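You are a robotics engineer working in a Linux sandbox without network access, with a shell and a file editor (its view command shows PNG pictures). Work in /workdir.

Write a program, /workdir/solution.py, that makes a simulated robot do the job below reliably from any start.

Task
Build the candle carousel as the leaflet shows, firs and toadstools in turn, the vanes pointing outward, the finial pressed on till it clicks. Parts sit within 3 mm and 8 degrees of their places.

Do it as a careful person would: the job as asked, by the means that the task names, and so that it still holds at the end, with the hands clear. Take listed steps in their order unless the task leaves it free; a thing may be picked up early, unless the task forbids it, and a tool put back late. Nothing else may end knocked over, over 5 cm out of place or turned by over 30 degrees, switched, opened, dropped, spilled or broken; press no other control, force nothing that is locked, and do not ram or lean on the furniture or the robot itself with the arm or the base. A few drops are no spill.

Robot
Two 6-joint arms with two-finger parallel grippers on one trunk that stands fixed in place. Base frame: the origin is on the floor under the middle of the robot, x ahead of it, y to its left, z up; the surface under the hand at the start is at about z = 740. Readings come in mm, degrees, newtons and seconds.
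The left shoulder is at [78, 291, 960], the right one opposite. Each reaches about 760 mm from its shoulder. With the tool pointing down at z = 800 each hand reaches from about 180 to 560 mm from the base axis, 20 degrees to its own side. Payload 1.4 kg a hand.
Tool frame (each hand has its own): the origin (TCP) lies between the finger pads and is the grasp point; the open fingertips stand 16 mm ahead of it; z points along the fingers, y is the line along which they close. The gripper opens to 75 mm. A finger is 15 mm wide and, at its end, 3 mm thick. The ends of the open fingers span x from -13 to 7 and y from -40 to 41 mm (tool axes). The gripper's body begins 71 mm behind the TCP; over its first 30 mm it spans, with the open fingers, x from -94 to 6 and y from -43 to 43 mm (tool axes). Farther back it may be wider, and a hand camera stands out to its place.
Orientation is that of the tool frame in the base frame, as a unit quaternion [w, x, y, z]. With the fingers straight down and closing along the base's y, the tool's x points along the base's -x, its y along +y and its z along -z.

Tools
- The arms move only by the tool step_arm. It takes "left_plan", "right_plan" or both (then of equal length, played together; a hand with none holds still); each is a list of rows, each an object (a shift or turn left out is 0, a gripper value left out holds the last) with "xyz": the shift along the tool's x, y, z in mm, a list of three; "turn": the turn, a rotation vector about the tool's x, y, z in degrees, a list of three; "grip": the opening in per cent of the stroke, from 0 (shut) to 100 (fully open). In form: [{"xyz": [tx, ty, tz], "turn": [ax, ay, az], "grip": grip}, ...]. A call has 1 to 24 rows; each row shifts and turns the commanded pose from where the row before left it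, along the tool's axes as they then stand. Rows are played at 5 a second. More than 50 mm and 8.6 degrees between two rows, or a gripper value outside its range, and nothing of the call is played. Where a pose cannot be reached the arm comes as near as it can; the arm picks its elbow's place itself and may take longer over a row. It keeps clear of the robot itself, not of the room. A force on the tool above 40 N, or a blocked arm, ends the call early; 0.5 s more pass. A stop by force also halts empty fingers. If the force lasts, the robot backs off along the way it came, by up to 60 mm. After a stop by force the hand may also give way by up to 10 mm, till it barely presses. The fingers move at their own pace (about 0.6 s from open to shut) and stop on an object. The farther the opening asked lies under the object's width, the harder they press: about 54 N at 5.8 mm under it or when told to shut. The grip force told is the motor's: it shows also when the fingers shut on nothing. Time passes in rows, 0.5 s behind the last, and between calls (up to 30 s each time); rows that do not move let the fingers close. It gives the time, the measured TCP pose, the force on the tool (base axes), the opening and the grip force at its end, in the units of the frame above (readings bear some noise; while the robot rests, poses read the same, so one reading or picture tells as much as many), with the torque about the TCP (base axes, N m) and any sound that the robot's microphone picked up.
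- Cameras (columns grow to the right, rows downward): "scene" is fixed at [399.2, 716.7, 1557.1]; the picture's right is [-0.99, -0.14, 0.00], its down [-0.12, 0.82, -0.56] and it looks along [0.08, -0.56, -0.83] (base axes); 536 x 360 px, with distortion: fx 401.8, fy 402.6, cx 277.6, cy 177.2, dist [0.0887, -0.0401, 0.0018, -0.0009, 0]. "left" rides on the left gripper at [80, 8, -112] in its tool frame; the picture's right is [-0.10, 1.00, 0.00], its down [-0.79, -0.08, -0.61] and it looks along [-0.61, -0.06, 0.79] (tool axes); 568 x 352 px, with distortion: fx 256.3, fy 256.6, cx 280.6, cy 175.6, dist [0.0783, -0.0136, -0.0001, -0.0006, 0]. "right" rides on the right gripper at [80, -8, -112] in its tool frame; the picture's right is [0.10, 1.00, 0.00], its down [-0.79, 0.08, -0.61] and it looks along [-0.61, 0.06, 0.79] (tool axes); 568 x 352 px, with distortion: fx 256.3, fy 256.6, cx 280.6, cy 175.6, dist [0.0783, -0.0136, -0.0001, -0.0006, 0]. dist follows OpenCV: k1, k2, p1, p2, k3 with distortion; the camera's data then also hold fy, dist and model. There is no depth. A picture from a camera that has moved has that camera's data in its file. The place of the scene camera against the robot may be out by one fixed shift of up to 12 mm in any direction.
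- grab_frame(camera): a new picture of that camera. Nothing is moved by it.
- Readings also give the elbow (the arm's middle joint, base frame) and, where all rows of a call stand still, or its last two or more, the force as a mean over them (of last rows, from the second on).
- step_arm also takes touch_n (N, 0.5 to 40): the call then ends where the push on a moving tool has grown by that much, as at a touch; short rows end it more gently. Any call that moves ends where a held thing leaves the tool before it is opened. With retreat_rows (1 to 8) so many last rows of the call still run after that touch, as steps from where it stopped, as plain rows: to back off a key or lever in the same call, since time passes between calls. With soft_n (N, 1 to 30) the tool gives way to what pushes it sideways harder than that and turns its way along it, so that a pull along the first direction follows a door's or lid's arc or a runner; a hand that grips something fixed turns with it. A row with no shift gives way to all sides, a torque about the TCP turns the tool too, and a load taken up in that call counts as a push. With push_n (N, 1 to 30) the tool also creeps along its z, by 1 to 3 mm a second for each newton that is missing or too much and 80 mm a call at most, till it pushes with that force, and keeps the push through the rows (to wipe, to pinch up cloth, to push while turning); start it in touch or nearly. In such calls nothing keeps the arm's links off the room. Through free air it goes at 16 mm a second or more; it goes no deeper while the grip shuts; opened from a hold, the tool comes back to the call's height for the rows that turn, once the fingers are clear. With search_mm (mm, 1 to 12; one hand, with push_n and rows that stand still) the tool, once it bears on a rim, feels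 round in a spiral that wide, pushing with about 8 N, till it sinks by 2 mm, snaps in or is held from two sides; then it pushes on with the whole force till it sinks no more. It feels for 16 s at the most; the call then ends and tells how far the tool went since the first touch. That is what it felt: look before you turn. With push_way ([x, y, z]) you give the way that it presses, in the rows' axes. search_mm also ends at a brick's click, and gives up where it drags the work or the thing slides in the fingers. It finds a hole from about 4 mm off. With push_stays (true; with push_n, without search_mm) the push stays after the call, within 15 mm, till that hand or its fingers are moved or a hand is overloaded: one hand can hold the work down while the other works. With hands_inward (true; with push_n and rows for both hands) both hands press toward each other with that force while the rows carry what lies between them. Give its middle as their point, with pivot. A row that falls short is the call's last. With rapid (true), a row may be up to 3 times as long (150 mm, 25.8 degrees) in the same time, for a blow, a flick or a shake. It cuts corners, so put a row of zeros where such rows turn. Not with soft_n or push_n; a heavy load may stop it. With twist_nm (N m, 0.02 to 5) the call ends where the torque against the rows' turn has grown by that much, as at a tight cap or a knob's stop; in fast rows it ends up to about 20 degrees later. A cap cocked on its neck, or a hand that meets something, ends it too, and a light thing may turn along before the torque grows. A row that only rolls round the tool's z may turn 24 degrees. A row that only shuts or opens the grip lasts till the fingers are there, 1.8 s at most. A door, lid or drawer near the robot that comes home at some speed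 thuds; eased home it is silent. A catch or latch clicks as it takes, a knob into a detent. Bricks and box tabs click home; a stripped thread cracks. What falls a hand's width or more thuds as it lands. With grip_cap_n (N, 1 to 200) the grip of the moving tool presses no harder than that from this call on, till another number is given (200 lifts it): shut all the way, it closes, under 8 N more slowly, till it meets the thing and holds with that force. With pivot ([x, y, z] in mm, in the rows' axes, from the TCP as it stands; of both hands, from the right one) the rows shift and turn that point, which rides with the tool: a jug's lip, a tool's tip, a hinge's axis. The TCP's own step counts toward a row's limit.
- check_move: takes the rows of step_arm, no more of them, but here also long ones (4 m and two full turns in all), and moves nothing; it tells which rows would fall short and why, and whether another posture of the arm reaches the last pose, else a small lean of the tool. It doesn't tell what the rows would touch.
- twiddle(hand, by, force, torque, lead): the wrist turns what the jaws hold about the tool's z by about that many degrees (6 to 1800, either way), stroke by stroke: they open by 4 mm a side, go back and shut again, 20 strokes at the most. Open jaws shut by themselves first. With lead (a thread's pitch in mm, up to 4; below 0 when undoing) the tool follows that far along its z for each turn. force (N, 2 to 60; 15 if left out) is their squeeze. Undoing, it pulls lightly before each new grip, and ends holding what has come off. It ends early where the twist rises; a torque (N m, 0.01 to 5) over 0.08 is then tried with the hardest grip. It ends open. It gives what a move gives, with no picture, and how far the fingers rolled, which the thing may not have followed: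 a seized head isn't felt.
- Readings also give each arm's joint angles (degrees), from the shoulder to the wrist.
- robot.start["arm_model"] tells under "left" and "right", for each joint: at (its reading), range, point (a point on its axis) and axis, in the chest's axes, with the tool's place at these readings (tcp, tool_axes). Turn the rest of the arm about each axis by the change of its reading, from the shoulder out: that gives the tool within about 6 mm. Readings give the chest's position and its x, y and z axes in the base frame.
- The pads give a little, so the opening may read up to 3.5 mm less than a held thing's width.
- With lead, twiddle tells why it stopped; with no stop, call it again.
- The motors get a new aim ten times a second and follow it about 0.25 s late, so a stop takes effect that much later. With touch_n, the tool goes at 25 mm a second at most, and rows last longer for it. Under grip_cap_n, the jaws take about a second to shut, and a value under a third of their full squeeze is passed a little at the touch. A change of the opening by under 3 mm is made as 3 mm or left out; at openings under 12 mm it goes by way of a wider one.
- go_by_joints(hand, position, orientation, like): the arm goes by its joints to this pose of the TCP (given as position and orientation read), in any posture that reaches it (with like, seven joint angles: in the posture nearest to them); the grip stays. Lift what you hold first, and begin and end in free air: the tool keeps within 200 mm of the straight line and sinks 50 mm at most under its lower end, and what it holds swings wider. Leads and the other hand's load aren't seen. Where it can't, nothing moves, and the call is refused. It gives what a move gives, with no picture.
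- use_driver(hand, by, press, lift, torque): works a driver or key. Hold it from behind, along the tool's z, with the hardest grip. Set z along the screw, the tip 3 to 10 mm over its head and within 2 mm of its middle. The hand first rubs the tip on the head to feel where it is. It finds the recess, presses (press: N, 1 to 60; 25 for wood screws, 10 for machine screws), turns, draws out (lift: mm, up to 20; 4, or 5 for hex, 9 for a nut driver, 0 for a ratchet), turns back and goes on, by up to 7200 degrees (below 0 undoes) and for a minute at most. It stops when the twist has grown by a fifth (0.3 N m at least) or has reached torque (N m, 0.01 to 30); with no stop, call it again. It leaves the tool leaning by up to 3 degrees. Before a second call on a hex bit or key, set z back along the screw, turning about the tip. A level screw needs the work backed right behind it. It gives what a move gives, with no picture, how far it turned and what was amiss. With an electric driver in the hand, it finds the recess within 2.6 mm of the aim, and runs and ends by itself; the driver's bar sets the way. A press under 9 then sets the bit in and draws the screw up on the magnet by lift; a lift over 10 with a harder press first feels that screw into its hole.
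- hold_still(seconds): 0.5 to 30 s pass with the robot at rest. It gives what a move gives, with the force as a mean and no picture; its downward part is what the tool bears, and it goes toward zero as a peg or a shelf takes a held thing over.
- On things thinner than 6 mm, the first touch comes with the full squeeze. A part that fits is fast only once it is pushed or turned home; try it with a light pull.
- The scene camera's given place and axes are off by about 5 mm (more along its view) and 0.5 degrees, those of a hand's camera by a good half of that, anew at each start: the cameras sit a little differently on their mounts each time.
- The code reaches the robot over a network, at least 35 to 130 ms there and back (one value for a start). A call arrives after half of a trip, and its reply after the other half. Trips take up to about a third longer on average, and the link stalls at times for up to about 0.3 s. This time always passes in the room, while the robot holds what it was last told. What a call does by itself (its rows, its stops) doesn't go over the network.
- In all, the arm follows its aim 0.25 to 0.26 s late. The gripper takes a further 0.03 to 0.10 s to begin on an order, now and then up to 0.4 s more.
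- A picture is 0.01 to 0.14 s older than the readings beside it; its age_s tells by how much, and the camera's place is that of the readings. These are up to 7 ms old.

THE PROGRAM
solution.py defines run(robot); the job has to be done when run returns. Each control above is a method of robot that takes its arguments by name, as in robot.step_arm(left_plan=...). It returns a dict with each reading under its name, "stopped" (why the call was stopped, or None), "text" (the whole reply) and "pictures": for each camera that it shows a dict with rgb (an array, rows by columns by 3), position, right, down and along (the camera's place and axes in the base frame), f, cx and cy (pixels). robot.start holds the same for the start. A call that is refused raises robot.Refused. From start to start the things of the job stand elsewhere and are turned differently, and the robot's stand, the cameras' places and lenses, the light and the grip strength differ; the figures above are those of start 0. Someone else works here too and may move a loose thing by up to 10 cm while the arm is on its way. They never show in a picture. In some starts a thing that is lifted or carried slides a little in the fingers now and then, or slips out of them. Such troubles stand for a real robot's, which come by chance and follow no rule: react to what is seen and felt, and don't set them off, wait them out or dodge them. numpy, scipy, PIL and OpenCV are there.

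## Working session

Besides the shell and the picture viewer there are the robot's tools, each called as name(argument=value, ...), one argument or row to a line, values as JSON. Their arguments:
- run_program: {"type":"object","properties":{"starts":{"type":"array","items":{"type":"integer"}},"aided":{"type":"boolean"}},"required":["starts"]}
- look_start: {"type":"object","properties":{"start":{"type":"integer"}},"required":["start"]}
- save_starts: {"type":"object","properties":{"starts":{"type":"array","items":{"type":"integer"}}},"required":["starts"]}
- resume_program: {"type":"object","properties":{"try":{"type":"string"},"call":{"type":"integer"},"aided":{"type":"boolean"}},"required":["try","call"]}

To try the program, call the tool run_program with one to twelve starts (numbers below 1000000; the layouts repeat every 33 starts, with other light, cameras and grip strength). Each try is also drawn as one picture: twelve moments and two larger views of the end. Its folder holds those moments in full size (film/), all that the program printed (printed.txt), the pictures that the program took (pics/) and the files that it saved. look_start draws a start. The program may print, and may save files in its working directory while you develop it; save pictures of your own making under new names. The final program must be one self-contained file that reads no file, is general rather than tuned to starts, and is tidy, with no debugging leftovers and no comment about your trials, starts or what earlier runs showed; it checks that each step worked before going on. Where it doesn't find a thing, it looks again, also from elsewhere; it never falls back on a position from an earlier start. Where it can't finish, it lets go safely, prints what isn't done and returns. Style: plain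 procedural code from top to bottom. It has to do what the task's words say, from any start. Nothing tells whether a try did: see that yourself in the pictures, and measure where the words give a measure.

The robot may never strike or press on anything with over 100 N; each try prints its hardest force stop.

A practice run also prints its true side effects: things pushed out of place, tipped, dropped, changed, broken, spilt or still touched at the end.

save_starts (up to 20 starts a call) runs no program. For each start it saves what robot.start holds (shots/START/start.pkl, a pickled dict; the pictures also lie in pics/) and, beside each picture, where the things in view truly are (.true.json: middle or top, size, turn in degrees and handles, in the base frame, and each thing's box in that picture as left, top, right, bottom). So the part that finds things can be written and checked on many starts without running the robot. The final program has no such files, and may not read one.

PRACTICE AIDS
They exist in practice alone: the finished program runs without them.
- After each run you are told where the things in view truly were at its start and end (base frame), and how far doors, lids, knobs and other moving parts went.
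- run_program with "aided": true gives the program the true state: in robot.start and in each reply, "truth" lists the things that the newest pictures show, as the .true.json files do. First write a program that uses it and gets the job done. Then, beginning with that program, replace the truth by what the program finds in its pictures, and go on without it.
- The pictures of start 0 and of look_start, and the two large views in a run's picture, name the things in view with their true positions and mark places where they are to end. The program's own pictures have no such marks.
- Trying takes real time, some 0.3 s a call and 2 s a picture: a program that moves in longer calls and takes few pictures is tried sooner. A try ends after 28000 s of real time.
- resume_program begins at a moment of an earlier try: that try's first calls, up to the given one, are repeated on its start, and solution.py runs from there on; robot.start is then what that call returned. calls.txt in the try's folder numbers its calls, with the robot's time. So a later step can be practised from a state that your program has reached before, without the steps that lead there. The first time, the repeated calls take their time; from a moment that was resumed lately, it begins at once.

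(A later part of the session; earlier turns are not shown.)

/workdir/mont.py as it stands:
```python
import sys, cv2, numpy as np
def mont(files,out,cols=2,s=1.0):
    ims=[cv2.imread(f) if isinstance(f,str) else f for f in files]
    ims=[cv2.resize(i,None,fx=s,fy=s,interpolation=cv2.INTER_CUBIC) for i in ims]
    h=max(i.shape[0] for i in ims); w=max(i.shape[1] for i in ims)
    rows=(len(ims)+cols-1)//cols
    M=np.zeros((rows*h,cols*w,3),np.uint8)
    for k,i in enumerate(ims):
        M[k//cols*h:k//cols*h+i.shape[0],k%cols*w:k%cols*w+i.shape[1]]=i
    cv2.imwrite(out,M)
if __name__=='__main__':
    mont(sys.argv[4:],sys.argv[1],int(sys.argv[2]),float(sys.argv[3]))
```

```bash
cd /workdir; cat > tr.py <<'EOF'
import json,glob,sys,pickle
for s in range(33):
    T={}
    for c in ['scene','left','right']:
        try: d=json.load(open(f'shots/{s}/pics/000_{c}.true.json'))
        except Exception: continue
        for t in d['things']:
            T[(t['name'],tuple(t['centre']))]=t
    d=pickle.load(open(f'shots/{s}/start.pkl','rb'))
    print('---',s,d['left_position'],d['right_position'],d['chest position'])
    for k in sorted(T):
        t=T[k]; print('  ',t['name'],[int(x) for x in t['centre']],int(t['yaw']),t['tilt'],[int(x) for x in t['foot_top_z']], [int(x) for x in t['size']] if s<3 else '', {a:b for a,b in t.items() if a not in('name','centre','yaw','tilt','foot_top_z','size','box')} or '')
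EOF
python3 tr.py | head -220
```

```text
--- 0 [295.4, 157.5, 970.2] [318.9, -99.0, 969.8] [-0.0, -0.0, 959.9]
   fan hub [227, -124, 773] 18 0 [749, 797] [74, 74, 48] 
   fan vane [372, -89, 761] -127 27 [739, 782] [81, 33, 27] 
   fan vane [440, -134, 764] -90 3 [748, 779] [81, 33, 27] 
   fan vane [551, -79, 753] 174 1 [739, 767] [81, 33, 27] 
   fir figure [281, 404, 776] -67 0 [749, 803] [25, 25, 54] 
   fir figure [421, 462, 776] 140 0 [749, 803] [25, 25, 54] 
   small candle [274, -9, 780] -90 0 [749, 812] [14, 14, 63] 
   small candle [274, 41, 780] -90 0 [749, 812] [14, 14, 63] 
   small candle [274, 91, 780] -90 0 [749, 812] [14, 14, 63] 
   small candle [274, 141, 780] -90 0 [749, 812] [14, 14, 63] 
   spindle turntable [552, 271, 824] 109 0 [749, 899] [96, 96, 150] 
   toadstool figure [235, 29, 769] 115 0 [749, 789] [25, 25, 40] 
   toadstool figure [285, 304, 769] 102 0 [749, 789] [25, 25, 40] 
   top beam [309, 460, 753] 3 0 [749, 758] [162, 18, 9] 
   turned pillar [474, 363, 810] -90 0 [750, 870] [17, 17, 120] 
   turned pillar [474, 419, 810] -90 0 [750, 870] [17, 17, 120] 
--- 1 [309.5, 121.4, 970.1] [269.1, -454.7, 968.7] [0.0, -0.1, 960.0]
   fan hub [305, -150, 766] 152 28 [722, 810] [74, 74, 48] 
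   fan vane [474, -184, 764] -90 3 [748, 779] [81, 33, 27] 
   fan vane [540, -184, 764] -90 3 [748, 779] [81, 33, 27] 
   fan vane [663, -152, 750] 64 31 [719, 782] [81, 33, 27] 
   fir figure [439, 227, 776] -123 0 [749, 803] [25, 25, 54] 
   fir figure [532, 383, 776] 39 0 [749, 803] [25, 25, 54] 
   small candle [374, -59, 780] -90 0 [749, 812] [14, 14, 63] 
   small candle [374, -9, 780] -90 0 [749, 812] [14, 14, 63] 
   small candle [374, 41, 780] -90 0 [749, 812] [14, 14, 63] 
   small candle [374, 91, 780] -90 0 [749, 812] [14, 14, 63] 
   spindle turntable [640, 201, 824] 153 0 [749, 899] [96, 96, 150] 
   toadstool figure [343, 240, 769] 91 0 [749, 789] [25, 25, 40] 
   toadstool figure [445, 295, 769] -173 0 [749, 789] [25, 25, 40] 
   top beam [389, 281, 753] -90 0 [749, 758] [162, 18, 9] 
   turned pillar [574, 313, 810] -90 0 [750, 870] [17, 17, 120] 
   turned pillar [574, 369, 810] -90 0 [750, 870] [17, 17, 120] 
--- 2 [293.8, 398.2, 986.3] [271.8, 30.9, 969.7] [-0.0, -0.0, 959.9]
   fan hub [227, 14, 773] -113 0 [749, 797] [74, 74, 48] 
   fan vane [324, -34, 764] -90 3 [748, 779] [81, 33, 27] 
   fan vane [390, -34, 764] -90 3 [748, 779] [81, 33, 27] 
   fan vane [456, -34, 764] -90 3 [748, 779] [81, 33, 27] 
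   fir figure [295, 536, 776] -72 0 [749, 803] [25, 25, 54] 
   fir figure [350, 458, 776] 134 0 [749, 803] [25, 25, 54] 
   small candle [224, 91, 780] -90 0 [749, 812] [14, 14, 63] 
   small candle [224, 141, 780] -90 0 [749, 812] [14, 14, 63] 
   small candle [224, 191, 780] -90 0 [749, 812] [14, 14, 63] 
   small candle [224, 241, 780] -90 0 [749, 812] [14, 14, 63] 
   spindle turntable [476, 369, 824] -7 0 [749, 899] [96, 96, 150] 
   toadstool figure [197, 517, 769] -25 0 [749, 789] [25, 25, 40] 
   toadstool figure [277, 463, 769] 26 0 [749, 789] [25, 25, 40] 
   top beam [264, 577, 749] -2 33 [740, 757] [162, 18, 9] 
   turned pillar [424, 463, 810] -90 0 [750, 870] [17, 17, 120] 
   turned pillar [424, 519, 810] -90 0 [750, 870] [17, 17, 120] 
--- 3 [242.4, 310.5, 1026.4] [269.9, -23.3, 969.4] [0.0, 0.1, 959.9]
   fan hub [314, -11, 773] 35 0 [749, 797]  
   fan vane [424, -34, 764] -90 3 [748, 779]  
   fan vane [490, -34, 764] -90 3 [748, 779]  
   fan vane [590, 20, 751] -38 42 [719, 783]  
   fir figure [305, 381, 776] -146 0 [749, 803]  
   fir figure [424, 512, 779] -90 0 [751, 806]  
   small candle [324, 91, 780] -90 0 [749, 812]  
   small candle [324, 141, 780] -90 0 [749, 812]  
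   small candle [324, 191, 780] -90 0 [749, 812]  
   small candle [324, 241, 780] -90 0 [749, 812]  
   spindle turntable [607, 421, 815] -6 0 [740, 890]  
   toadstool figure [475, 480, 769] 3 0 [749, 789]  
   toadstool figure [597, 507, 769] 45 0 [749, 789]  
   top beam [306, 493, 753] -33 0 [749, 758]  
   turned pillar [524, 463, 810] -90 0 [750, 870]  
   turned pillar [524, 519, 810] -90 0 [750, 870]  
--- 4 [311.1, 119.1, 970.1] [297.7, -150.0, 969.9] [-0.0, 0.1, 960.1]
   fan hub [325, -146, 773] -144 0 [749, 797]  
   fan vane [474, -184, 764] -90 3 [748, 779]  
   fan vane [540, -184, 764] -90 3 [748, 779]  
   fan vane [633, -165, 757] 139 22 [734, 780]  
   fir figure [415, 471, 751] 39 99 [732, 770]  
   fir figure [581, 439, 767] 135 0 [740, 794]  
   small candle [374, -59, 780] -90 0 [749, 812]  
   small candle [374, -9, 780] -90 0 [749, 812]  
   small candle [374, 41, 780] -90 0 [749, 812]  
   small candle [374, 91, 780] -90 0 [749, 812]  
   spindle turntable [628, 204, 824] 37 0 [749, 899]  
   toadstool figure [339, 143, 769] -147 0 [749, 789]  
   toadstool figure [433, 315, 769] 118 0 [749, 789]  
   top beam [389, 281, 753] -90 0 [749, 758]  
   turned pillar [574, 313, 810] -90 0 [750, 870]  
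   turned pillar [574, 369, 810] -90 0 [750, 870]  
--- 5 [270.2, 455.4, 968.7] [341.2, -197.7, 969.9] [-0.0, 0.0, 960.0]
   fan hub [381, -165, 773] 117 0 [749, 797]  
   fan vane [524, -184, 764] -90 3 [748, 779]  
   fan vane [590, -184, 764] -90 3 [748, 779]  
   fan vane [664, -144, 760] 31 30 [738, 782]  
   fir figure [492, 247, 776] 46 0 [749, 803]  
   fir figure [538, 410, 776] 173 0 [749, 803]  
   small candle [424, -59, 780] -90 0 [749, 812]  
   small candle [424, -9, 780] -90 0 [749, 812]  
   small candle [424, 41, 780] -90 0 [749, 812]  
   small candle [424, 91, 780] -90 0 [749, 812]  
   spindle turntable [624, 216, 824] -90 0 [749, 899]  
   toadstool figure [377, 113, 769] 171 0 [749, 789]  
   toadstool figure [582, 326, 769] -17 0 [749, 789]  
   top beam [439, 281, 753] -90 0 [749, 758]  
   turned pillar [624, 313, 810] -90 0 [750, 870]  
   turned pillar [624, 369, 810] -90 0 [750, 870]  
--- 6 [251.9, 477.5, 1022.0] [308.4, -125.4, 970.3] [-0.0, -0.1, 960.0]
   fan hub [347, -176, 773] 47 0 [749, 797]  
   fan vane [493, -199, 759] -86 71 [735, 782]  
   fan vane [540, -184, 764] -90 3 [748, 779]  
   fan vane [606, -184, 764] -90 3 [748, 779]  
   fir figure [475, 423, 767] -126 0 [740, 794]  
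   fir figure [507, 320, 776] 170 0 [749, 803]  
   small candle [374, -59, 780] -90 0 [749, 812]  
   small candle [374, -9, 780] -90 0 [749, 812]  
   small candle [374, 41, 780] -90 0 [749, 812]  
   small candle [374, 91, 780] -90 0 [749, 812]  
   spindle turntable [624, 221, 824] -21 0 [749, 899]  
   toadstool figure [316, 320, 760] 37 0 [740, 780]  
   toadstool figure [438, 288, 759] -98 75 [737, 781]  
   top beam [367, 330, 753] 87 0 [749, 758]  
   turned pillar [574, 313, 810] -90 0 [750, 870]  
   turned pillar [574, 369, 810] -90 0 [750, 870]  
--- 7 [307.0, 382.3, 969.6] [271.8, -14.6, 970.1] [0.0, -0.2, 960.0]
   fan hub [251, 16, 773] 51 0 [749, 797]  
   fan vane [374, -34, 764] -90 3 [748, 779]  
   fan vane [467, 6, 759] 74 71 [735, 782]  
   fan vane [552, -30, 750] 124 28 [726, 773]  
   fir figure [336, 506, 776] -64 0 [749, 803]  
   fir figure [410, 485, 776] -1 0 [749, 803]  
   small candle [274, 91, 780] -90 0 [749, 812]  
   small candle [274, 141, 780] -90 0 [749, 812]  
   small candle [274, 191, 780] -90 0 [749, 812]  
   small candle [274, 241, 780] -90 0 [749, 812]  
   spindle turntable [474, 366, 824] -90 0 [749, 899]  
   toadstool figure [331, 443, 769] 77 0 [749, 789]  
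   toadstool figure [562, 436, 760] -30 0 [740, 780]  
   top beam [289, 431, 753] -90 0 [749, 758]  
   turned pillar [474, 463, 810] -90 0 [750, 870]  
   turned pillar [474, 519, 810] -90 0 [750, 870]  
--- 8 [290.9, 304.2, 1010.7] [302.1, -389.9, 989.6] [-0.1, -0.1, 960.1]
   fan hub [372, 11, 773] -171 0 [749, 797]  
   fan vane [474, -34, 764] -90 3 [748, 779]  
   fan vane [540, -34, 764] -90 3 [748, 779]  
   fan vane [645, 23, 751] -34 44 [719, 783]  
   fir figure [371, 385, 776] 172 0 [749, 803]  
   fir figure [523, 508, 776] -71 0 [749, 803]  
   small candle [374, 91, 780] -90 0 [749, 812]  
   small candle [374, 141, 780] -90 0 [749, 812]  
   small candle [374, 191, 780] -90 0 [749, 812]  
   small candle [374, 241, 780] -90 0 [749, 812]  
   spindle turntable [574, 366, 824] -90 0 [749, 899]  
   toadstool figure [350, 292, 769] -140 0 [749, 789]  
   toadstool figure [427, 420, 769] 156 0 [749, 789]  
   top beam [365, 520, 753] -51 0 [749, 758]  
   turned pillar [574, 463, 810] -90 0 [750, 870]  
   turned pillar [574, 519, 810] -90 0 [750, 870]  
--- 9 [295.7, 264.0, 1015.4] [266.5, -60.7, 969.7] [-0.0, -0.1, 959.9]
   fan hub [334, -74, 773] -90 0 [749, 797]  
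   fan vane [286, 32, 759] -97 71 [735, 782]  
   fan vane [424, -84, 764] -90 3 [748, 779]  
   fan vane [548, -105, 759] -124 71 [735, 782]  
   fir figure [443, 394, 776] 128 0 [749, 803]  
   fir figure [459, 465, 776] -145 0 [749, 803]  
   small candle [324, 41, 780] -90 0 [749, 812]  
   small candle [324, 91, 780] -90 0 [749, 812]  
   small candle [324, 141, 780] -90 0 [749, 812]  
   small candle [324, 191, 780] -90 0 [749, 812]  
   spindle turntable [583, 312, 824] -65 0 [749, 899]  
   toadstool figure [296, 308, 769] 46 0 [749, 789]  
   toadstool figure [373, 402, 769] 2 0 [749, 789]  
   top beam [339, 381, 753] -90 0 [749, 758]  
   turned pillar [524, 413, 810] -90 0 [750, 870]  
   turned pillar [524, 469, 810] -90 0 [750, 870]  
--- 10 [298.4, 298.9, 969.4] [300.2, -394.7, 990.3] [0.0, -0.1, 959.9]
   fan hub [341, -7, 773] 1 0 [749, 797]  
   fan vane [478, 1, 760] 87 25 [738, 782]  
   fan vane [540, -34, 764] -90 3 [748, 779]  
   fan vane [674, -65, 754] 17 72 [732, 776]  
   fir figure [370, 399, 776] 36 0 [749, 803]  
   fir figure [462, 601, 767] -133 0 [740, 794]  
   small candle [374, 91, 780] -90 0 [749, 812]  
   small candle [374, 141, 780] -90 0 [749, 812]  
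   small candle [374, 191, 780] -90 0 [749, 812]  
   small candle [374, 241, 780] -90 0 [749, 812]  
   spindle turntable [612, 354, 824] -171 0 [749, 899]  
   toadstool figure [326, 236, 769] 68 0 [749, 789]  
   toadstool figure [474, 458, 771] -90 0 [751, 791]  
   top beam [396, 546, 753] 93 0 [749, 758]  
   turned pillar [574, 463, 810] -90 0 [750, 870]  
   turned pillar [574, 519, 810] -90 0 [750, 870]  
--- 11 [285.0, 173.0, 1015.3] [258.5, -85.5, 1015.0] [-0.0, 0.3, 960.0]
   fan hub [310, -92, 773] 69 0 [749, 797]  
   fan vane [421, -141, 755] -64 33 [727, 783]  
   fan vane [490, -134, 764] -90 3 [748, 779]  
   fan vane [647, -78, 750] -66 155 [727, 774]  
   fir figure [379, 299, 776] 129 0 [749, 803]  
   fir figure [384, 446, 776] -70 0 [749, 803]  
   small candle [324, -9, 780] -90 0 [749, 812]  
   small candle [324, 41, 780] -90 0 [749, 812]  
   small candle [324, 91, 780] -90 0 [749, 812]  
   small candle [324, 141, 780] -90 0 [749, 812]  
   spindle turntable [614, 258, 815] -49 0 [740, 890]  
   toadstool figure [301, 270, 769] -164 0 [749, 789]  
   toadstool figure [470, 326, 769] -179 0 [749, 789]  
   top beam [339, 331, 753] -90 0 [749, 758]  
   turned pillar [524, 363, 810] -90 0 [750, 870]  
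   turned pillar [524, 419, 810] -90 0 [750, 870]  
--- 12 [295.9, 153.6, 1023.1] [314.8, -109.3, 970.2] [-0.1, 0.0, 960.0]
   fan hub [297, -178, 765] 79 39 [718, 812]  
   fan vane [450, -170, 759] -24 71 [735, 782]  
   fan vane [540, -184, 764] -90 3 [748, 779]  
   fan vane [606, -184, 764] -90 3 [748, 779]  
   fir figure [350, 294, 776] 72 0 [749, 803]  
   fir figure [474, 398, 776] -118 0 [749, 803]  
   small candle [374, -59, 780] -90 0 [749, 812]  
   small candle [374, -9, 780] -90 0 [749, 812]  
   small candle [374, 41, 780] -90 0 [749, 812]  
   small candle [374, 91, 780] -90 0 [749, 812]  
   spindle turntable [611, 205, 824] 120 0 [749, 899]  
   toadstool figure [340, 353, 769] -69 0 [749, 789]  
   toadstool figure [421, 501, 750] 174 75 [728, 772]  
   top beam [389, 281, 753] -90 0 [749, 758]  
   turned pillar [574, 313, 810] -90 0 [750, 870]  Traceback (most recent call last):
  File "/workdir/tr.py", line 12, in <module>
    t=T[k]; print('  ',t['name'],[int(x) for x in t['centre']],int(t['yaw']),t['tilt'],[int(x) for x in t['foot_top_z']], [int(x) for x in t['size']] if s<3 else '', {a:b for a,b in t.items() if a not in('name','centre','yaw','tilt','foot_top_z','size','box')} or '')
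            ~~~~~^^^^^^^^^^^^^^^^^^^^^^^^^^^^^^^^^^^^^^^^^^^^^^^^^^^^^^^^^^^^^^^^^^^^^^^^^^^^^^^^^^^^^^^^^^^^^^^^^^^^^^^^^^^^^^^^^^^^^^^^^^^^^^^^^^^^^^^^^^^^^^^^^^^^^^^^^^^^^^^^^^^^^^^^^^^^^^^^^^^^^^^^^^^^^^^^^^^^^^^^^^^^^^^^^^^^^^^^^^^^^^^^^^^^^^^^^^^^^^^^^^^^^^^^^^
BrokenPipeError: [Errno 32] Broken pipe
```

```bash
cd /workdir; cat > tr2.py <<'EOF'
import json,glob,sys,pickle
for s in range(33):
    T={}
    for c in ['scene','left','right']:
        d=json.load(open(f'shots/{s}/pics/000_{c}.true.json'))
        for t in d['things']:
            T[(t['name'],tuple(t['centre']))]=t
    c=[t for t in T.values() if t['name']=='small candle']
    cx=c[0]['centre'][0]; cy=max(t['centre'][1] for t in c)
    o=f'{s:2d} c({cx:.0f},{cy:.0f}) '
    for k in sorted(T):
        t=T[k]
        if t['name'] in('small candle','turned pillar'): continue
        o+=f"{t['name'].split()[0 if 'figure' in t['name'] else 1][:3]}({t['centre'][0]:.0f},{t['centre'][1]:.0f}"+(f",t{t['tilt']}" if t['tilt']>3 else '')+') '
    print(o)
EOF
python3 tr2.py
```

```text
 0 c(274,141) hub(227,-124) van(372,-89,t27) van(440,-134) van(551,-79) fir(281,404) fir(421,462) tur(552,271) toa(235,29) toa(285,304) bea(309,460) 
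 1 c(374,91) hub(305,-150,t28) van(474,-184) van(540,-184) van(663,-152,t31) fir(439,227) fir(532,383) tur(640,201) toa(343,240) toa(445,295) bea(389,281) 
 2 c(224,241) hub(227,14) van(324,-34) van(390,-34) van(456,-34) fir(295,536) fir(350,458) tur(476,369) toa(197,517) toa(277,463) bea(264,577,t33) 
 3 c(324,241) hub(314,-11) van(424,-34) van(490,-34) van(590,20,t42) fir(305,381) fir(424,512) tur(607,421) toa(475,480) toa(597,507) bea(306,493) 
 4 c(374,91) hub(325,-146) van(474,-184) van(540,-184) van(633,-165,t22) fir(415,471,t99) fir(581,439) tur(628,204) toa(339,143) toa(433,315) bea(389,281) 
 5 c(424,91) hub(381,-165) van(524,-184) van(590,-184) van(664,-144,t30) fir(492,247) fir(538,410) tur(624,216) toa(377,113) toa(582,326) bea(439,281) 
 6 c(374,91) hub(347,-176) van(493,-199,t71) van(540,-184) van(606,-184) fir(475,423) fir(507,320) tur(624,221) toa(316,320) toa(438,288,t75) bea(367,330) 
 7 c(274,241) hub(251,16) van(374,-34) van(467,6,t71) van(552,-30,t28) fir(336,506) fir(410,485) tur(474,366) toa(331,443) toa(562,436) bea(289,431) 
 8 c(374,241) hub(372,11) van(474,-34) van(540,-34) van(645,23,t44) fir(371,385) fir(523,508) tur(574,366) toa(350,292) toa(427,420) bea(365,520) 
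 9 c(324,191) hub(334,-74) van(286,32,t71) van(424,-84) van(548,-105,t71) fir(443,394) fir(459,465) tur(583,312) toa(296,308) toa(373,402) bea(339,381) 
10 c(374,241) hub(341,-7) van(478,1,t25) van(540,-34) van(674,-65,t72) fir(370,399) fir(462,601) tur(612,354) toa(326,236) toa(474,458) bea(396,546) 
11 c(324,141) hub(310,-92) van(421,-141,t33) van(490,-134) van(647,-78,t155) fir(379,299) fir(384,446) tur(614,258) toa(301,270) toa(470,326) bea(339,331) 
12 c(374,91) hub(297,-178,t39) van(450,-170,t71) van(540,-184) van(606,-184) fir(350,294) fir(474,398) tur(611,205) toa(340,353) toa(421,501,t75) bea(389,281) 
13 c(274,141) hub(284,-140) van(374,-134) van(440,-134) van(527,-88,t90) fir(336,367) fir(479,465) tur(520,273) toa(234,205) toa(443,517) bea(289,331) 
14 c(324,141) hub(294,-133) van(424,-134) van(493,-151,t71) van(556,-134) fir(351,519,t99) fir(398,441) tur(659,408,t29) toa(290,322) toa(460,303) bea(339,331) 
15 c(274,141) hub(268,-99) van(207,23,t109) van(440,-134) van(561,-91,t44) fir(467,517) fir(513,479) tur(499,246) toa(214,298) toa(267,391) bea(317,308) 
16 c(374,41) hub(355,-205) van(335,-74,t71) van(480,-251,t71) van(669,-235,t106) fir(374,345) fir(431,311) tur(574,166) toa(523,241) toa(664,218) bea(367,251) 
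17 c(324,91) hub(254,-168,t28) van(435,-178,t37) van(490,-184) van(582,-146,t70) fir(471,405) fir(486,297) tur(524,216) toa(278,129) toa(352,433) bea(368,243) 
18 c(374,141) hub(376,-98) van(474,-134) van(540,-134) van(662,-129,t71) fir(533,486) fir(534,273) tur(644,261) toa(370,418) toa(440,262) bea(360,303) 
19 c(274,191) hub(250,-20) van(374,-84) van(440,-84) van(570,-55,t68) fir(408,386) fir(417,555) tur(535,323) toa(244,312) toa(331,434) bea(289,381) 
20 c(324,141) hub(308,-126) van(421,-100,t26) van(490,-134) van(556,-134) fir(377,361,t99) fir(440,463) tur(642,225,t29) toa(284,85) toa(476,361) bea(301,284) 
21 c(374,41) hub(398,-239) van(474,-234) van(540,-234) van(672,-233,t70) fir(430,214) fir(450,331) tur(574,166) toa(325,-11) toa(443,262) bea(363,332) 
22 c(274,191) hub(292,-53) van(374,-84) van(446,-51,t26) van(558,-68,t36) fir(262,359) fir(504,525) tur(544,322) toa(280,403) toa(535,416) bea(279,489) 
23 c(374,141) hub(372,-143) van(474,-134) van(540,-134) van(665,-82,t70) fir(436,404) fir(527,304) tur(641,264) toa(340,320) toa(437,277) bea(389,331) 
24 c(424,141) hub(384,-115) van(524,-134) van(601,-85,t9) van(691,-132,t32) fir(403,420) fir(482,409) tur(679,267) toa(388,284) toa(568,292) bea(444,356) 
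25 c(324,91) hub(298,-165) van(490,-184) van(556,-184) van(619,-147,t71) fir(392,431) fir(399,255) tur(576,204) toa(282,135) toa(488,310) bea(300,367) 
26 c(374,191) hub(384,-74) van(474,-84) van(531,-39,t72) van(606,-84) fir(411,380) fir(485,496) tur(636,387,t20) toa(341,392) toa(417,461) bea(366,340) 
27 c(274,141) hub(257,-123) van(374,-134) van(440,-134) van(599,-99,t155) fir(413,379) fir(523,453) tur(474,266) toa(234,-15) toa(328,385) bea(289,331) 
28 c(374,141) hub(345,-97) van(458,-149,t71) van(540,-134) van(664,-98,t44) fir(523,362) fir(615,475) tur(658,341) toa(332,254) toa(505,315) bea(387,401) 
29 c(324,41) hub(313,-211) van(424,-234) van(490,-234) van(607,-236,t82) fir(456,339) fir(467,250) tur(550,146) toa(283,86) toa(395,198) bea(325,324) 
30 c(324,191) hub(334,-74) van(424,-84) van(490,-84) van(565,-12,t71) fir(424,354) fir(541,537) tur(567,302) toa(283,354) toa(390,424) bea(339,381) 
31 c(363,116) hub(382,-131) van(518,-132) van(582,-119) van(649,-120,t50) fir(402,467,t122) fir(443,310) tur(658,291) toa(339,42) toa(439,377) bea(346,275) 
32 c(424,91) hub(397,-162) van(509,-162,t28) van(590,-184) van(681,-188,t37) fir(526,398) fir(661,290) tur(687,380,t20) toa(354,86,t76) toa(483,258) bea(412,232) 
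```

```bash
cd /workdir; cat > solution.py <<'EOF'
import numpy as np, os, sys, pickle, time
from scipy.spatial.transform import Rotation as Rot
DOWN=np.diag([-1.,1,-1])
def pose(r,h):
    q=r[h+'_orientation']; return np.array(r[h+'_position'],float),Rot.from_quat([q[1],q[2],q[3],q[0]]).as_matrix()
def ori(yaw=0,pitch=0,roll=0):
    return Rot.from_euler('ZYX',[yaw,-pitch,roll],degrees=True).as_matrix()@DOWN
def rows(p0,R0,p1,R1,step=40,ang=8):
    rv=Rot.from_matrix(R0.T@R1).as_rotvec(degrees=True)
    n=int(max(1,np.ceil(np.linalg.norm(p1-p0)/step),np.ceil(np.linalg.norm(rv)/ang)))
    out=[];R=R0
    for i in range(n):
        out.append({'xyz':list(R.T@(p1-p0)/n),'turn':list(rv/n)})
        R=R@Rot.from_rotvec(rv/n,degrees=True).as_matrix()
    return out
def run(robot):
    print(os.getcwd(), sys.path, os.listdir('.'), os.path.exists('/workdir/mont.py'), os.cpu_count())
    print([a for a in dir(robot) if not a.startswith('_')])
    r=robot.start
    cmd={h:pose(r,h) for h in('left','right')}
    log=[]
    def go(h,p,R):
        p=np.array(p,float)
        rw=rows(*cmd[h],p,R)
        t=time.time()
        for i in range(0,len(rw),24):
            r=robot.step_arm(**{h+'_plan':rw[i:i+24]})
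        cmd[h]=(p,R)
        pm,Rm=pose(r,h)
        print(h,p,'err',np.round(pm-p,1),np.round(Rot.from_matrix(Rm@R.T).as_rotvec(degrees=True),1),r['stopped'],r['time_s'],list(r.get('pictures',{})),round(time.time()-t,2))
        t=time.time()
        g=robot.grab_frame(camera=h)
        print('  grab',round(time.time()-t,2))
        log.append((h,p,R,r,g))
        return r,g
    r,g=go('right',[300,-250,950],ori())
    print(r['text']); print(g['text']); print(g.keys())
    go('left',[500,200,950],ori(0,10))
    go('left',[600,220,950],ori(0,25))
    go('left',[640,220,900],ori(0,30))
    go('left',[640,100,900],ori(0,30))
    go('left',[640,0,900],ori(0,30))
    go('left',[450,100,900],ori(0,0))
    go('left',[450,100,830],ori(0,-15))
    go('left',[450,300,900],ori(0,0))
    go('right',[450,-150,850],ori(0,0))
    go('right',[450,-150,800],ori(0,0))
    go('right',[280,-150,850],ori(0,0))
    go('right',[280,-200,820],ori(0,0))
    pickle.dump(log,open('log.pkl','wb'))
EOF
```

```text
(no output)
```

run_program(
  starts=[0],
)

```text
start 0: the program ran to its end; ended at 19 s after 26 calls; force stops 0; side effects: none; picture: runs/004_start0/film.png
truly, at the start (base frame, mm): spindle turntable middle [552.0, 271.0, 824.0], turned 109.0 degrees; fir figure middle [421.0, 462.0, 776.0], turned 140.0 degrees; toadstool figure middle [285.0, 304.0, 769.0], turned 102.0 degrees; fir figure middle [281.0, 404.0, 776.0], turned -67.0 degrees; toadstool figure middle [235.0, 29.0, 769.0], turned 115.0 degrees; turned pillar middle [474.0, 419.0, 810.0], turned -90.0 degrees; turned pillar middle [474.0, 363.0, 810.0], turned -90.0 degrees; top beam middle [309.0, 460.0, 753.0], turned 3.0 degrees; small candle middle [274.0, 141.0, 780.0], turned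 -90.0 degrees; small candle middle [274.0, 91.0, 780.0], turned -90.0 degrees; small candle middle [274.0, 41.0, 780.0], turned -90.0 degrees; small candle middle [274.0, -9.0, 780.0], turned -90.0 degrees; fan hub middle [227.0, -124.0, 773.0], turned 18.0 degrees; fan vane middle [372.0, -89.0, 761.0], turned -127.0 degrees; fan vane middle [440.0, -134.0, 764.0], turned -90.0 degrees; fan vane middle [551.0, -79.0, 753.0], turned 174.0 degrees
truly, at the end (base frame, mm): spindle turntable middle [585.0, 243.0, 808.0], turned 116.0 degrees; fir figure middle [420.0, 464.0, 776.0], turned 140.0 degrees; toadstool figure middle [285.0, 305.0, 769.0], turned 102.0 degrees; fir figure middle [281.0, 405.0, 776.0], turned -67.0 degrees; turned pillar middle [473.0, 421.0, 810.0], turned -91.0 degrees; turned pillar middle [474.0, 365.0, 810.0], turned -78.0 degrees; top beam middle [308.0, 461.0, 753.0], turned 3.0 degrees; small candle middle [274.0, -8.0, 780.0], turned -90.0 degrees; fan hub middle [227.0, -123.0, 773.0], turned 18.0 degrees; fan vane middle [372.0, -88.0, 761.0], turned -127.0 degrees; fan vane middle [440.0, -132.0, 764.0], turned -90.0 degrees; fan vane middle [551.0, -79.0, 753.0], turned 173.0 degrees; fan vane middle [281.0, -304.0, 759.0], turned 166.0 degrees; fan vane middle [440.0, -252.0, 764.0], turned -90.0 degrees; fan vane middle [522.0, -268.0, 758.0], turned -37.0 degrees; glitter finial middle [286.0, -199.0, 760.0], turned 22.0 degrees
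['Refused', 'start']
right [ 300. -250.  950.] err [0.5 0.3 1.1] [-0.8  0.3  0. ] None 1.4 [] 0.36
  grab 0.35
time_s: 1.4
left_position: [295.4, 157.4, 970.2]
left_orientation: [0.003, 0.001, 1.0, 0.0]
left_force: [-0.2, 0.4, 0.4]
left_ft_torque: [-0.03, -0.01, 0.0]
left_finger_gap: 75.0
left_grip_force: 0.1
left_joint angles: [27.1, 8.7, 0.0, 97.4, 73.5, 90.2, 27.1]
left_elbow: [113.2, 273.0, 1221.1]
right_position: [300.5, -249.7, 951.1]
right_orientation: [-0.003, 0.0, 1.0, -0.007]
right_force: [0.3, 0.7, 0.2]
right_ft_torque: [-0.05, -0.01, 0.01]
right_finger_gap: 75.0
right_grip_force: 0.0
right_joint angles: [10.4, 4.5, 0.0, 106.6, 69.4, 90.7, 10.4]
right_elbow: [100.0, -292.9, 1223.0]
right joints allow a turn about the tool's z of: [110.0, -130.0]
chest position: [-0.0, -0.0, 959.9]
chest axes: [[1.0, 0.0, 0.0], [0.0, 1.0, 0.0], [0.0, 0.0, 1.0]]
taken
dict_keys(['stopped', 'text', 'taken', 'pictures'])
left [500. 200. 950.] err [ 0.  -2.3  1.3] [-0.3 -0.8 -0.3] None 3.3 [] 0.43
  grab 0.32
left [600. 220. 950.] err [ 2.8 -4.4  9.2] [-0.6 -2.  -0.3] None 4.6 [] 0.3
  grab 0.3
left [640. 220. 900.] err [-3.2 -4.1 -9.3] [-0.2  0.9 -0.2] None 5.8 [] 0.26
  grab 0.37
left [640. 100. 900.] err [ 2.8 90.6 10. ] [-0.7 -1.9 -0.1] None 6.7 [] 0.22
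  grab 0.31
left [640.   0. 900.] err [ -5.4 180.6  -3.4] [ 0.1  0.5 -0.2] None 7.6 [] 0.22
  grab 0.28
left [450. 100. 900.] err [ -4.1 178.2  -5. ] [ 0.3 -0.3  0. ] None 9.6 [] 0.5
  grab 0.38
left [450. 100. 830.] err [  0.5 184.5  23. ] [ 2.  -3.1  0.2] None 11.0 [] 0.35
  grab 0.42
left [450. 300. 900.] err [ -4.5 177.8  -9.9] [-1.  -0.1  0.3] None 12.9 [] 1.15
  grab 0.46
right [ 450. -150.  850.] err [ 0.  -2.7  3.2] [-0.3 -0.6  0. ] None 14.8 [] 0.82
  grab 0.36
right [ 450. -150.  800.] err [ 2.6 -1.2  5.3] [-0.3 -0.8  0. ] None 16.0 [] 0.28
  grab 0.31
right [ 280. -150.  850.] err [2.1 1.3 0.9] [-0.3 -0.1  0.1] None 17.7 [] 0.45
  grab 0.3
right [ 280. -200.  820.] err [-1.5  0.8 -0.3] [-0.6  0.5 -0.2] None 18.8 [] 0.27
  grab 0.29
```

View /workdir/runs/004_start0/film.png

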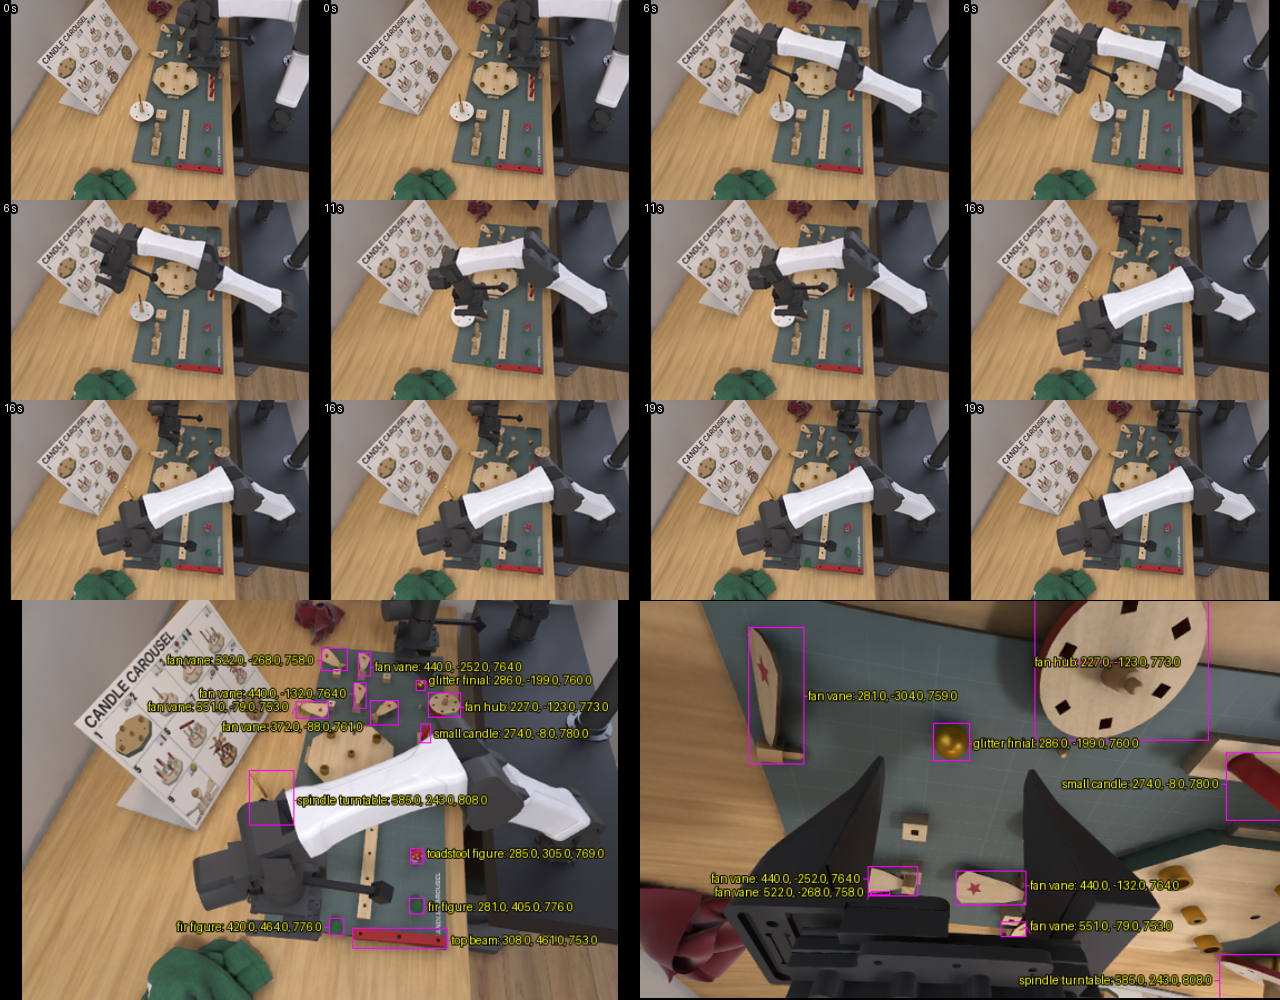

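```bash
cd /workdir/runs/004_start0; ls . pics film; cat calls.txt | cut -c1-200| head -30; python3 -c "
import pickle
L=pickle.load(open('log.pkl','rb'))
for l in L[3:7]: print(l[3]['text'][:900]); print()
"; cd /workdir; python3 mont.py v/a.png 3 1 runs/004_start0/pics/*_left.png
```

```text
.:
calls.txt
film
film.png
log.pkl
pics
printed.txt
solution.py

film:
00_0s.png
01_0s.png
02_6s.png
03_6s.png
04_6s.png
05_11s.png
06_11s.png
07_16s.png
08_16s.png
09_16s.png
10_19s.png
11_19s.png

pics:
000_left.json
000_left.png
000_right.json
000_right.png
000_scene.json
000_scene.png
002_right.json
002_right.png
004_left.json
004_left.png
006_left.json
006_left.png
009_left.json
009_left.png
011_left.json
011_left.png
013_left.json
013_left.png
015_left.json
015_left.png
018_left.json
018_left.png
020_left.json
020_left.png
022_right.json
022_right.png
024_right.json
024_right.png
027_right.json
027_right.png
029_right.json
029_right.png
1 1.4 s step_arm
2 1.5 s grab_frame
3 3.3 s step_arm
4 3.4 s grab_frame
5 4.6 s step_arm
6 4.8 s grab_frame
7 5.8 s step_arm
8 5.9 s grab_frame
9 6.7 s step_arm
10 6.8 s grab_frame
11 7.6 s step_arm
12 7.8 s grab_frame
13 9.6 s step_arm
14 9.9 s grab_frame
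15 11.0 s step_arm
16 11.1 s grab_frame
17 12.9 s step_arm
18 13.0 s grab_frame
19 14.8 s step_arm
20 14.9 s grab_frame
21 16.0 s step_arm
22 16.1 s grab_frame
23 17.7 s step_arm
24 17.8 s grab_frame
25 18.8 s step_arm
26 18.9 s grab_frame
time_s: 5.8
left_position: [636.8, 215.9, 890.7]
left_orientation: [0.251, 0.001, 0.968, -0.002]
left_force: [6.8, -1.1, 1.3]
left_ft_torque: [0.0, 0.03, -0.01]
left_finger_gap: 75.0
left_grip_force: 0.1
left_joint angles: [8.9, 64.4, 0.0, 28.3, 58.6, 94.0, 7.7]
left_elbow: [315.0, 260.1, 1074.0]
right_position: [300.4, -250.5, 951.1]
right_orientation: [-0.004, 0.002, 1.0, -0.006]
right_force: [1.9, 1.0, -0.2]
right_ft_torque: [-0.06, 0.02, -0.05]
right_finger_gap: 75.0
right_grip_force: 0.0
right_joint angles: [10.2, 4.5, 0.0, 106.6, 69.4, 90.6, 10.4]
right_elbow: [100.0, -292.9, 1223.0]
left joints allow a turn about the tool's z of: [130.0, -110.0]
chest position: [-0.0, -0.0, 959.9]
chest axes: [[1.0, 0.0, 0.0], [0.0, 1.0, 0.0], [0.0, 0.0, 1.0]]

time_s: 6.7
left_position: [642.8, 190.6, 910.0]
left_orientation: [0.275, -0.001, 0.961, -0.006]
left_force: [-3.4, 0.9, -0.5]
left_ft_torque: [-0.03, -0.05, -0.01]
left_finger_gap: 75.0
left_grip_force: 0.0
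left_joint angles: [11.4, 67.6, 0.0, 18.5, 62.5, 95.5, 10.1]
left_elbow: [319.0, 248.1, 1060.7]
left hand out of reach, approached as far as the arm can: row 1 (row 1: the arm can't take that pose from this posture; short by 10.0 mm and 0.0 degrees)
right_position: [300.4, -250.4, 951.1]
right_orientation: [-0.004, 0.002, 1.0, -0.006]
right_force: [0.8, -0.2, 0.2]
right_ft_torque: [-0.02, 0.02, 0.0]
right_finger_gap: 75.0
right_grip_force: 0.2
right_joint angles: [10.2, 4.5, 0.0, 106.6, 69.4, 90.6, 10.4]
right_elbow: [100.0, -292.9, 1223.0]
left joints allow a turn about the tool's z of: [130.0, -10.0]
chest position: [-0.0, -0.0, 959.9]
chest axes: [[1.0, 0.0, 0.0], [0.0, 1.0, 0.0]

time_s: 7.6
left_position: [634.6, 180.6, 896.6]
left_orientation: [0.255, 0.002, 0.967, 0.0]
left_force: [0.7, 0.2, 0.6]
left_ft_torque: [-0.04, 0.02, -0.05]
left_finger_gap: 75.0
left_grip_force: 0.1
left_joint angles: [12.7, 70.7, 0.0, 14.5, 65.9, 96.1, 10.9]
left_elbow: [323.0, 241.0, 1046.9]
left hand out of reach, approached as far as the arm can: row 1 (row 1: the arm can't take that pose from this posture; short by 23.0 mm and 0.0 degrees)
right_position: [300.4, -250.5, 951.1]
right_orientation: [-0.004, 0.002, 1.0, -0.006]
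right_force: [1.1, 1.2, 0.4]
right_ft_torque: [0.0, -0.03, 0.01]
right_finger_gap: 75.0
right_grip_force: 0.0
right_joint angles: [10.2, 4.5, 0.0, 106.6, 69.4, 90.6, 10.4]
right_elbow: [100.0, -292.9, 1223.0]
left joints allow a turn about the tool's z of: [130.0, -110.0]
chest position: [-0.0, -0.0, 959.9]
chest axes: [[1.0, 0.0, 0.0], [0.0, 1.0, 0.0], [0.0,

time_s: 9.6
left_position: [445.9, 278.2, 895.0]
left_orientation: [0.003, 0.0, 1.0, 0.003]
left_force: [4.1, -0.2, -1.8]
left_ft_torque: [-0.02, 0.02, 0.06]
left_finger_gap: 75.0
left_grip_force: 0.0
left_joint angles: [3.0, 37.2, 0.0, 74.5, 68.1, 90.4, 3.0]
left_elbow: [238.8, 289.9, 1170.0]
right_position: [300.4, -250.5, 951.1]
right_orientation: [-0.004, 0.002, 1.0, -0.006]
right_force: [1.5, 0.8, -0.4]
right_ft_torque: [-0.01, 0.01, -0.01]
right_finger_gap: 75.0
right_grip_force: 0.0
right_joint angles: [10.2, 4.4, 0.0, 106.6, 69.4, 90.6, 10.4]
right_elbow: [100.0, -292.9, 1223.0]
left joints allow a turn about the tool's z of: [120.0, -120.0]
chest position: [-0.0, -0.0, 959.9]
chest axes: [[1.0, 0.0, 0.0], [0.0, 1.0, 0.0], [0.0, 0.0, 1.0]]
```

View /workdir/v/a.png

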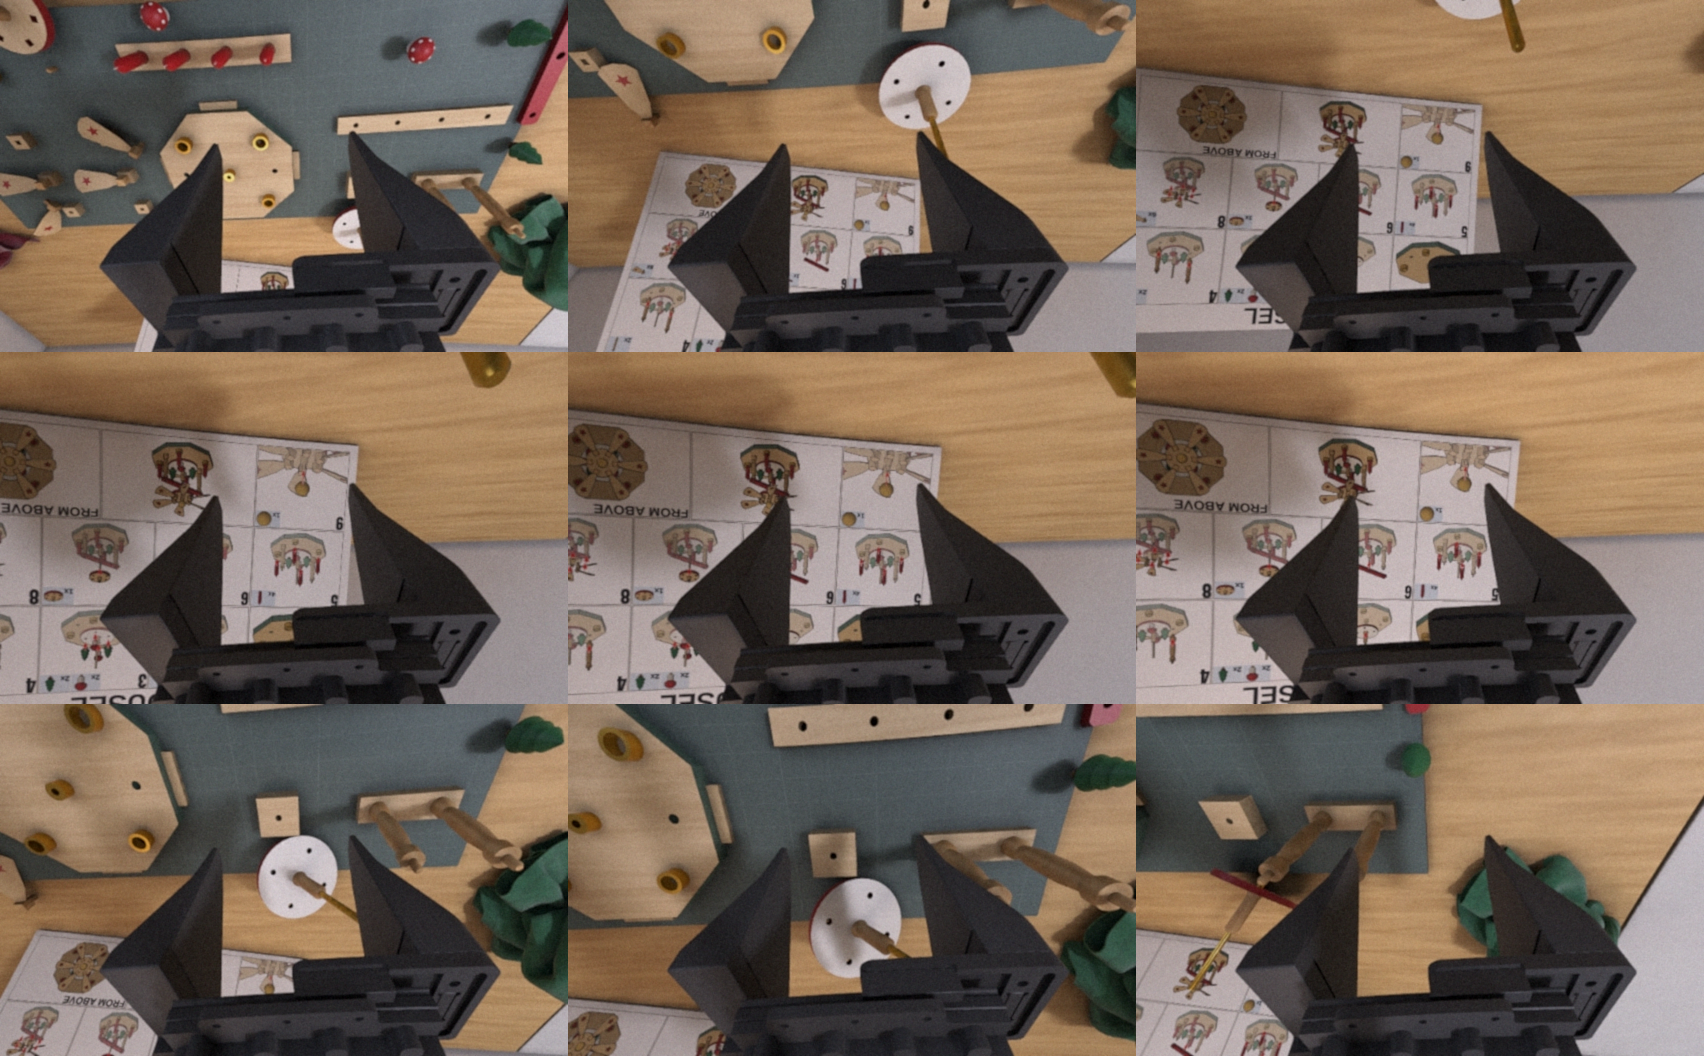

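```bash
cd /workdir; cat > kin.py <<'EOF'
import numpy as np
from scipy.spatial.transform import Rotation as Rot
DOWN=np.diag([-1.,1,-1])
def rotv(v): return Rot.from_rotvec(v,degrees=True).as_matrix()
def ori(yaw=0,pitch=0,roll=0):
    return Rot.from_euler('ZYX',[yaw,-pitch,roll],degrees=True).as_matrix()@DOWN
def pose(r,h):
    q=r[h+'_orientation']; return np.array(r[h+'_position'],float),Rot.from_quat([q[1],q[2],q[3],q[0]]).as_matrix()
JI=[0,1,3,4,5,6]
def axrot(a,t):
    K=np.array([[0,-a[2],a[1]],[a[2],0,-a[0]],[-a[1],a[0],0]])
    return np.eye(3)+np.sin(t)*K+(1-np.cos(t))*K@K
class Arm:
    def __init__(s,start,h):
        m=start['arm_model'][h]
        c=np.array(start['chest position'])
        s.q0=np.array(m['at'])[JI]; s.rng=np.array(m['range'])[JI]
        s.pt=np.array(m['point'])[JI]+c; s.ax=np.array(m['axis'])[JI]; s.ax/=np.linalg.norm(s.ax,axis=1)[:,None]
        s.tcp=np.array(m['tcp'])+c; s.R=Rot.from_matrix(np.array(m['tool_axes']).T).as_matrix()
    def fk(s,q,full=False):
        R=np.eye(3);t=np.zeros(3);P=[];A=[]
        for i in range(6):
            P.append(R@s.pt[i]+t);A.append(R@s.ax[i])
            Q=axrot(s.ax[i],np.radians(q[i]-s.q0[i]))
            t=t+R@(s.pt[i]-Q@s.pt[i]);R=R@Q
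        if full: return R@s.tcp+t,R@s.R,np.array(P),np.array(A)
        return R@s.tcp+t,R@s.R
    def ik(s,p,R,q=None,n=60):
        q=np.array(s.q0 if q is None else q,float)
        for i in range(n):
            pp,RR,P,A=s.fk(q,True)
            e=np.r_[p-pp,200*Rot.from_matrix(R@RR.T).as_rotvec()]
            if np.linalg.norm(e)<0.05: break
            J=np.r_[np.cross(A,pp-P).T,200*A.T]
            d=np.degrees(np.linalg.solve(J.T@J+25*np.eye(6),J.T@e))
            d*=min(1,20/np.abs(d).max())
            q=np.clip(q+d,s.rng[:,0],s.rng[:,1])
        return q,np.linalg.norm(e)
EOF
python3 -c "
from kin import *
import pickle
np.set_printoptions(precision=2,suppress=True)
st=pickle.load(open('shots/0/start.pkl','rb'))
A={h:Arm(st,h) for h in ('left','right')}
L=pickle.load(open('runs/004_start0/log.pkl','rb'))
for h,p,R,r,g in L:
    q=np.array(r[h+'_joint angles'])[JI]
    pp,RR=A[h].fk(q); pm,Rm=pose(r,h)
    print(pp-pm,Rot.from_matrix(RR@Rm.T).as_rotvec(degrees=True))
for h in A:
  a=A[h]
  p,R,P,X=a.fk([0,0,90,0,90,0],True)
  print(p,R,P,X,sep='\n')
a=A['left']
for z in (770,850,950,1000):
  for pit in (-45,-30,0,20,45,70,90):
    ok=[x for x in range(100,850,10) if a.ik(np.array([x,300.,z]),ori(0,pit),[0,30,80,70-pit,90,0])[1]<0.5]
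    print(z,pit,(ok[0],ok[-1]) if ok else None)
"

```

```text
[-0.05 -0.13 -0.2 ] [0.03 0.01 0.  ]
[ 0.15  0.3  -0.33] [ 0.01 -0.    0.02]
[-0.08  0.33  0.1 ] [-0.   -0.05  0.05]
[-0.12 -0.45 -0.12] [-0.02  0.11 -0.06]
[-0.19  0.32 -0.69] [0.07 0.11 0.15]
[-0.3  -0.42 -0.42] [-0.06  0.06 -0.  ]
[-0.17  0.4  -0.16] [0.04 0.12 0.  ]
[ 0.1  -0.12  0.1 ] [-0.09 -0.03 -0.09]
[-0.06 -0.45 -0.33] [0.05 0.13 0.06]
[-0.02 -0.14  0.05] [ 0.    0.02 -0.1 ]
[0.32 0.14 0.04] [ 0.1  -0.03 -0.  ]
[-0.15 -0.31  0.16] [-0.05 -0.   -0.11]
[-0.26 -0.15 -0.03] [-0.01 -0.05  0.03]
[ 565.39  299.96 1239.89]
[[ 0.  0.  1.]
 [-0.  1. -0.]
 [-1. -0.  0.]]
[[  60.    300.    919.  ]
 [  79.99  300.02  959.9 ]
 [  79.99  300.01 1223.93]
 [ 325.02  299.94 1283.95]
 [ 399.    299.98 1323.41]
 [ 434.32  299.97 1283.9 ]]
[[ 0.  0. -1.]
 [-0.  1.  0.]
 [-0.  1. -0.]
 [-0.  1. -0.]
 [-0. -0.  1.]
 [-1.  0. -0.]]
[ 565.24 -299.94 1239.98]
[[ 0. -0.  1.]
 [ 0.  1.  0.]
 [-1.  0.  0.]]
[[  60.   -300.    919.  ]
 [  79.97 -300.01  959.9 ]
 [  79.97 -300.01 1223.93]
 [ 324.98 -299.98 1283.9 ]
 [ 398.92 -300.02 1323.46]
 [ 434.28 -299.93 1283.9 ]]
[[ 0.  0.  1.]
 [-0.  1.  0.]
 [-0.  1.  0.]
 [-0.  1. -0.]
 [ 0.  0. -1.]
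 [ 1.  0.  0.]]
770 -45 (100, 330)
770 -30 (100, 410)
770 0 (110, 550)
770 20 (190, 630)
770 45 (310, 730)
770 70 (460, 800)
770 90 (640, 810)
850 -45 (100, 290)
850 -30 (100, 370)
850 0 (100, 530)
850 20 (100, 620)
850 45 (200, 720)
850 70 (380, 800)
850 90 (590, 830)
950 -45 None
950 -30 (100, 230)
950 0 (100, 470)
950 20 (100, 580)
950 45 (130, 690)
950 70 (260, 790)
950 90 (400, 830)
1000 -45 None
1000 -30 None
1000 0 (160, 410)
1000 20 (120, 550)
1000 45 (100, 670)
1000 70 (230, 780)
1000 90 (300, 830)
```

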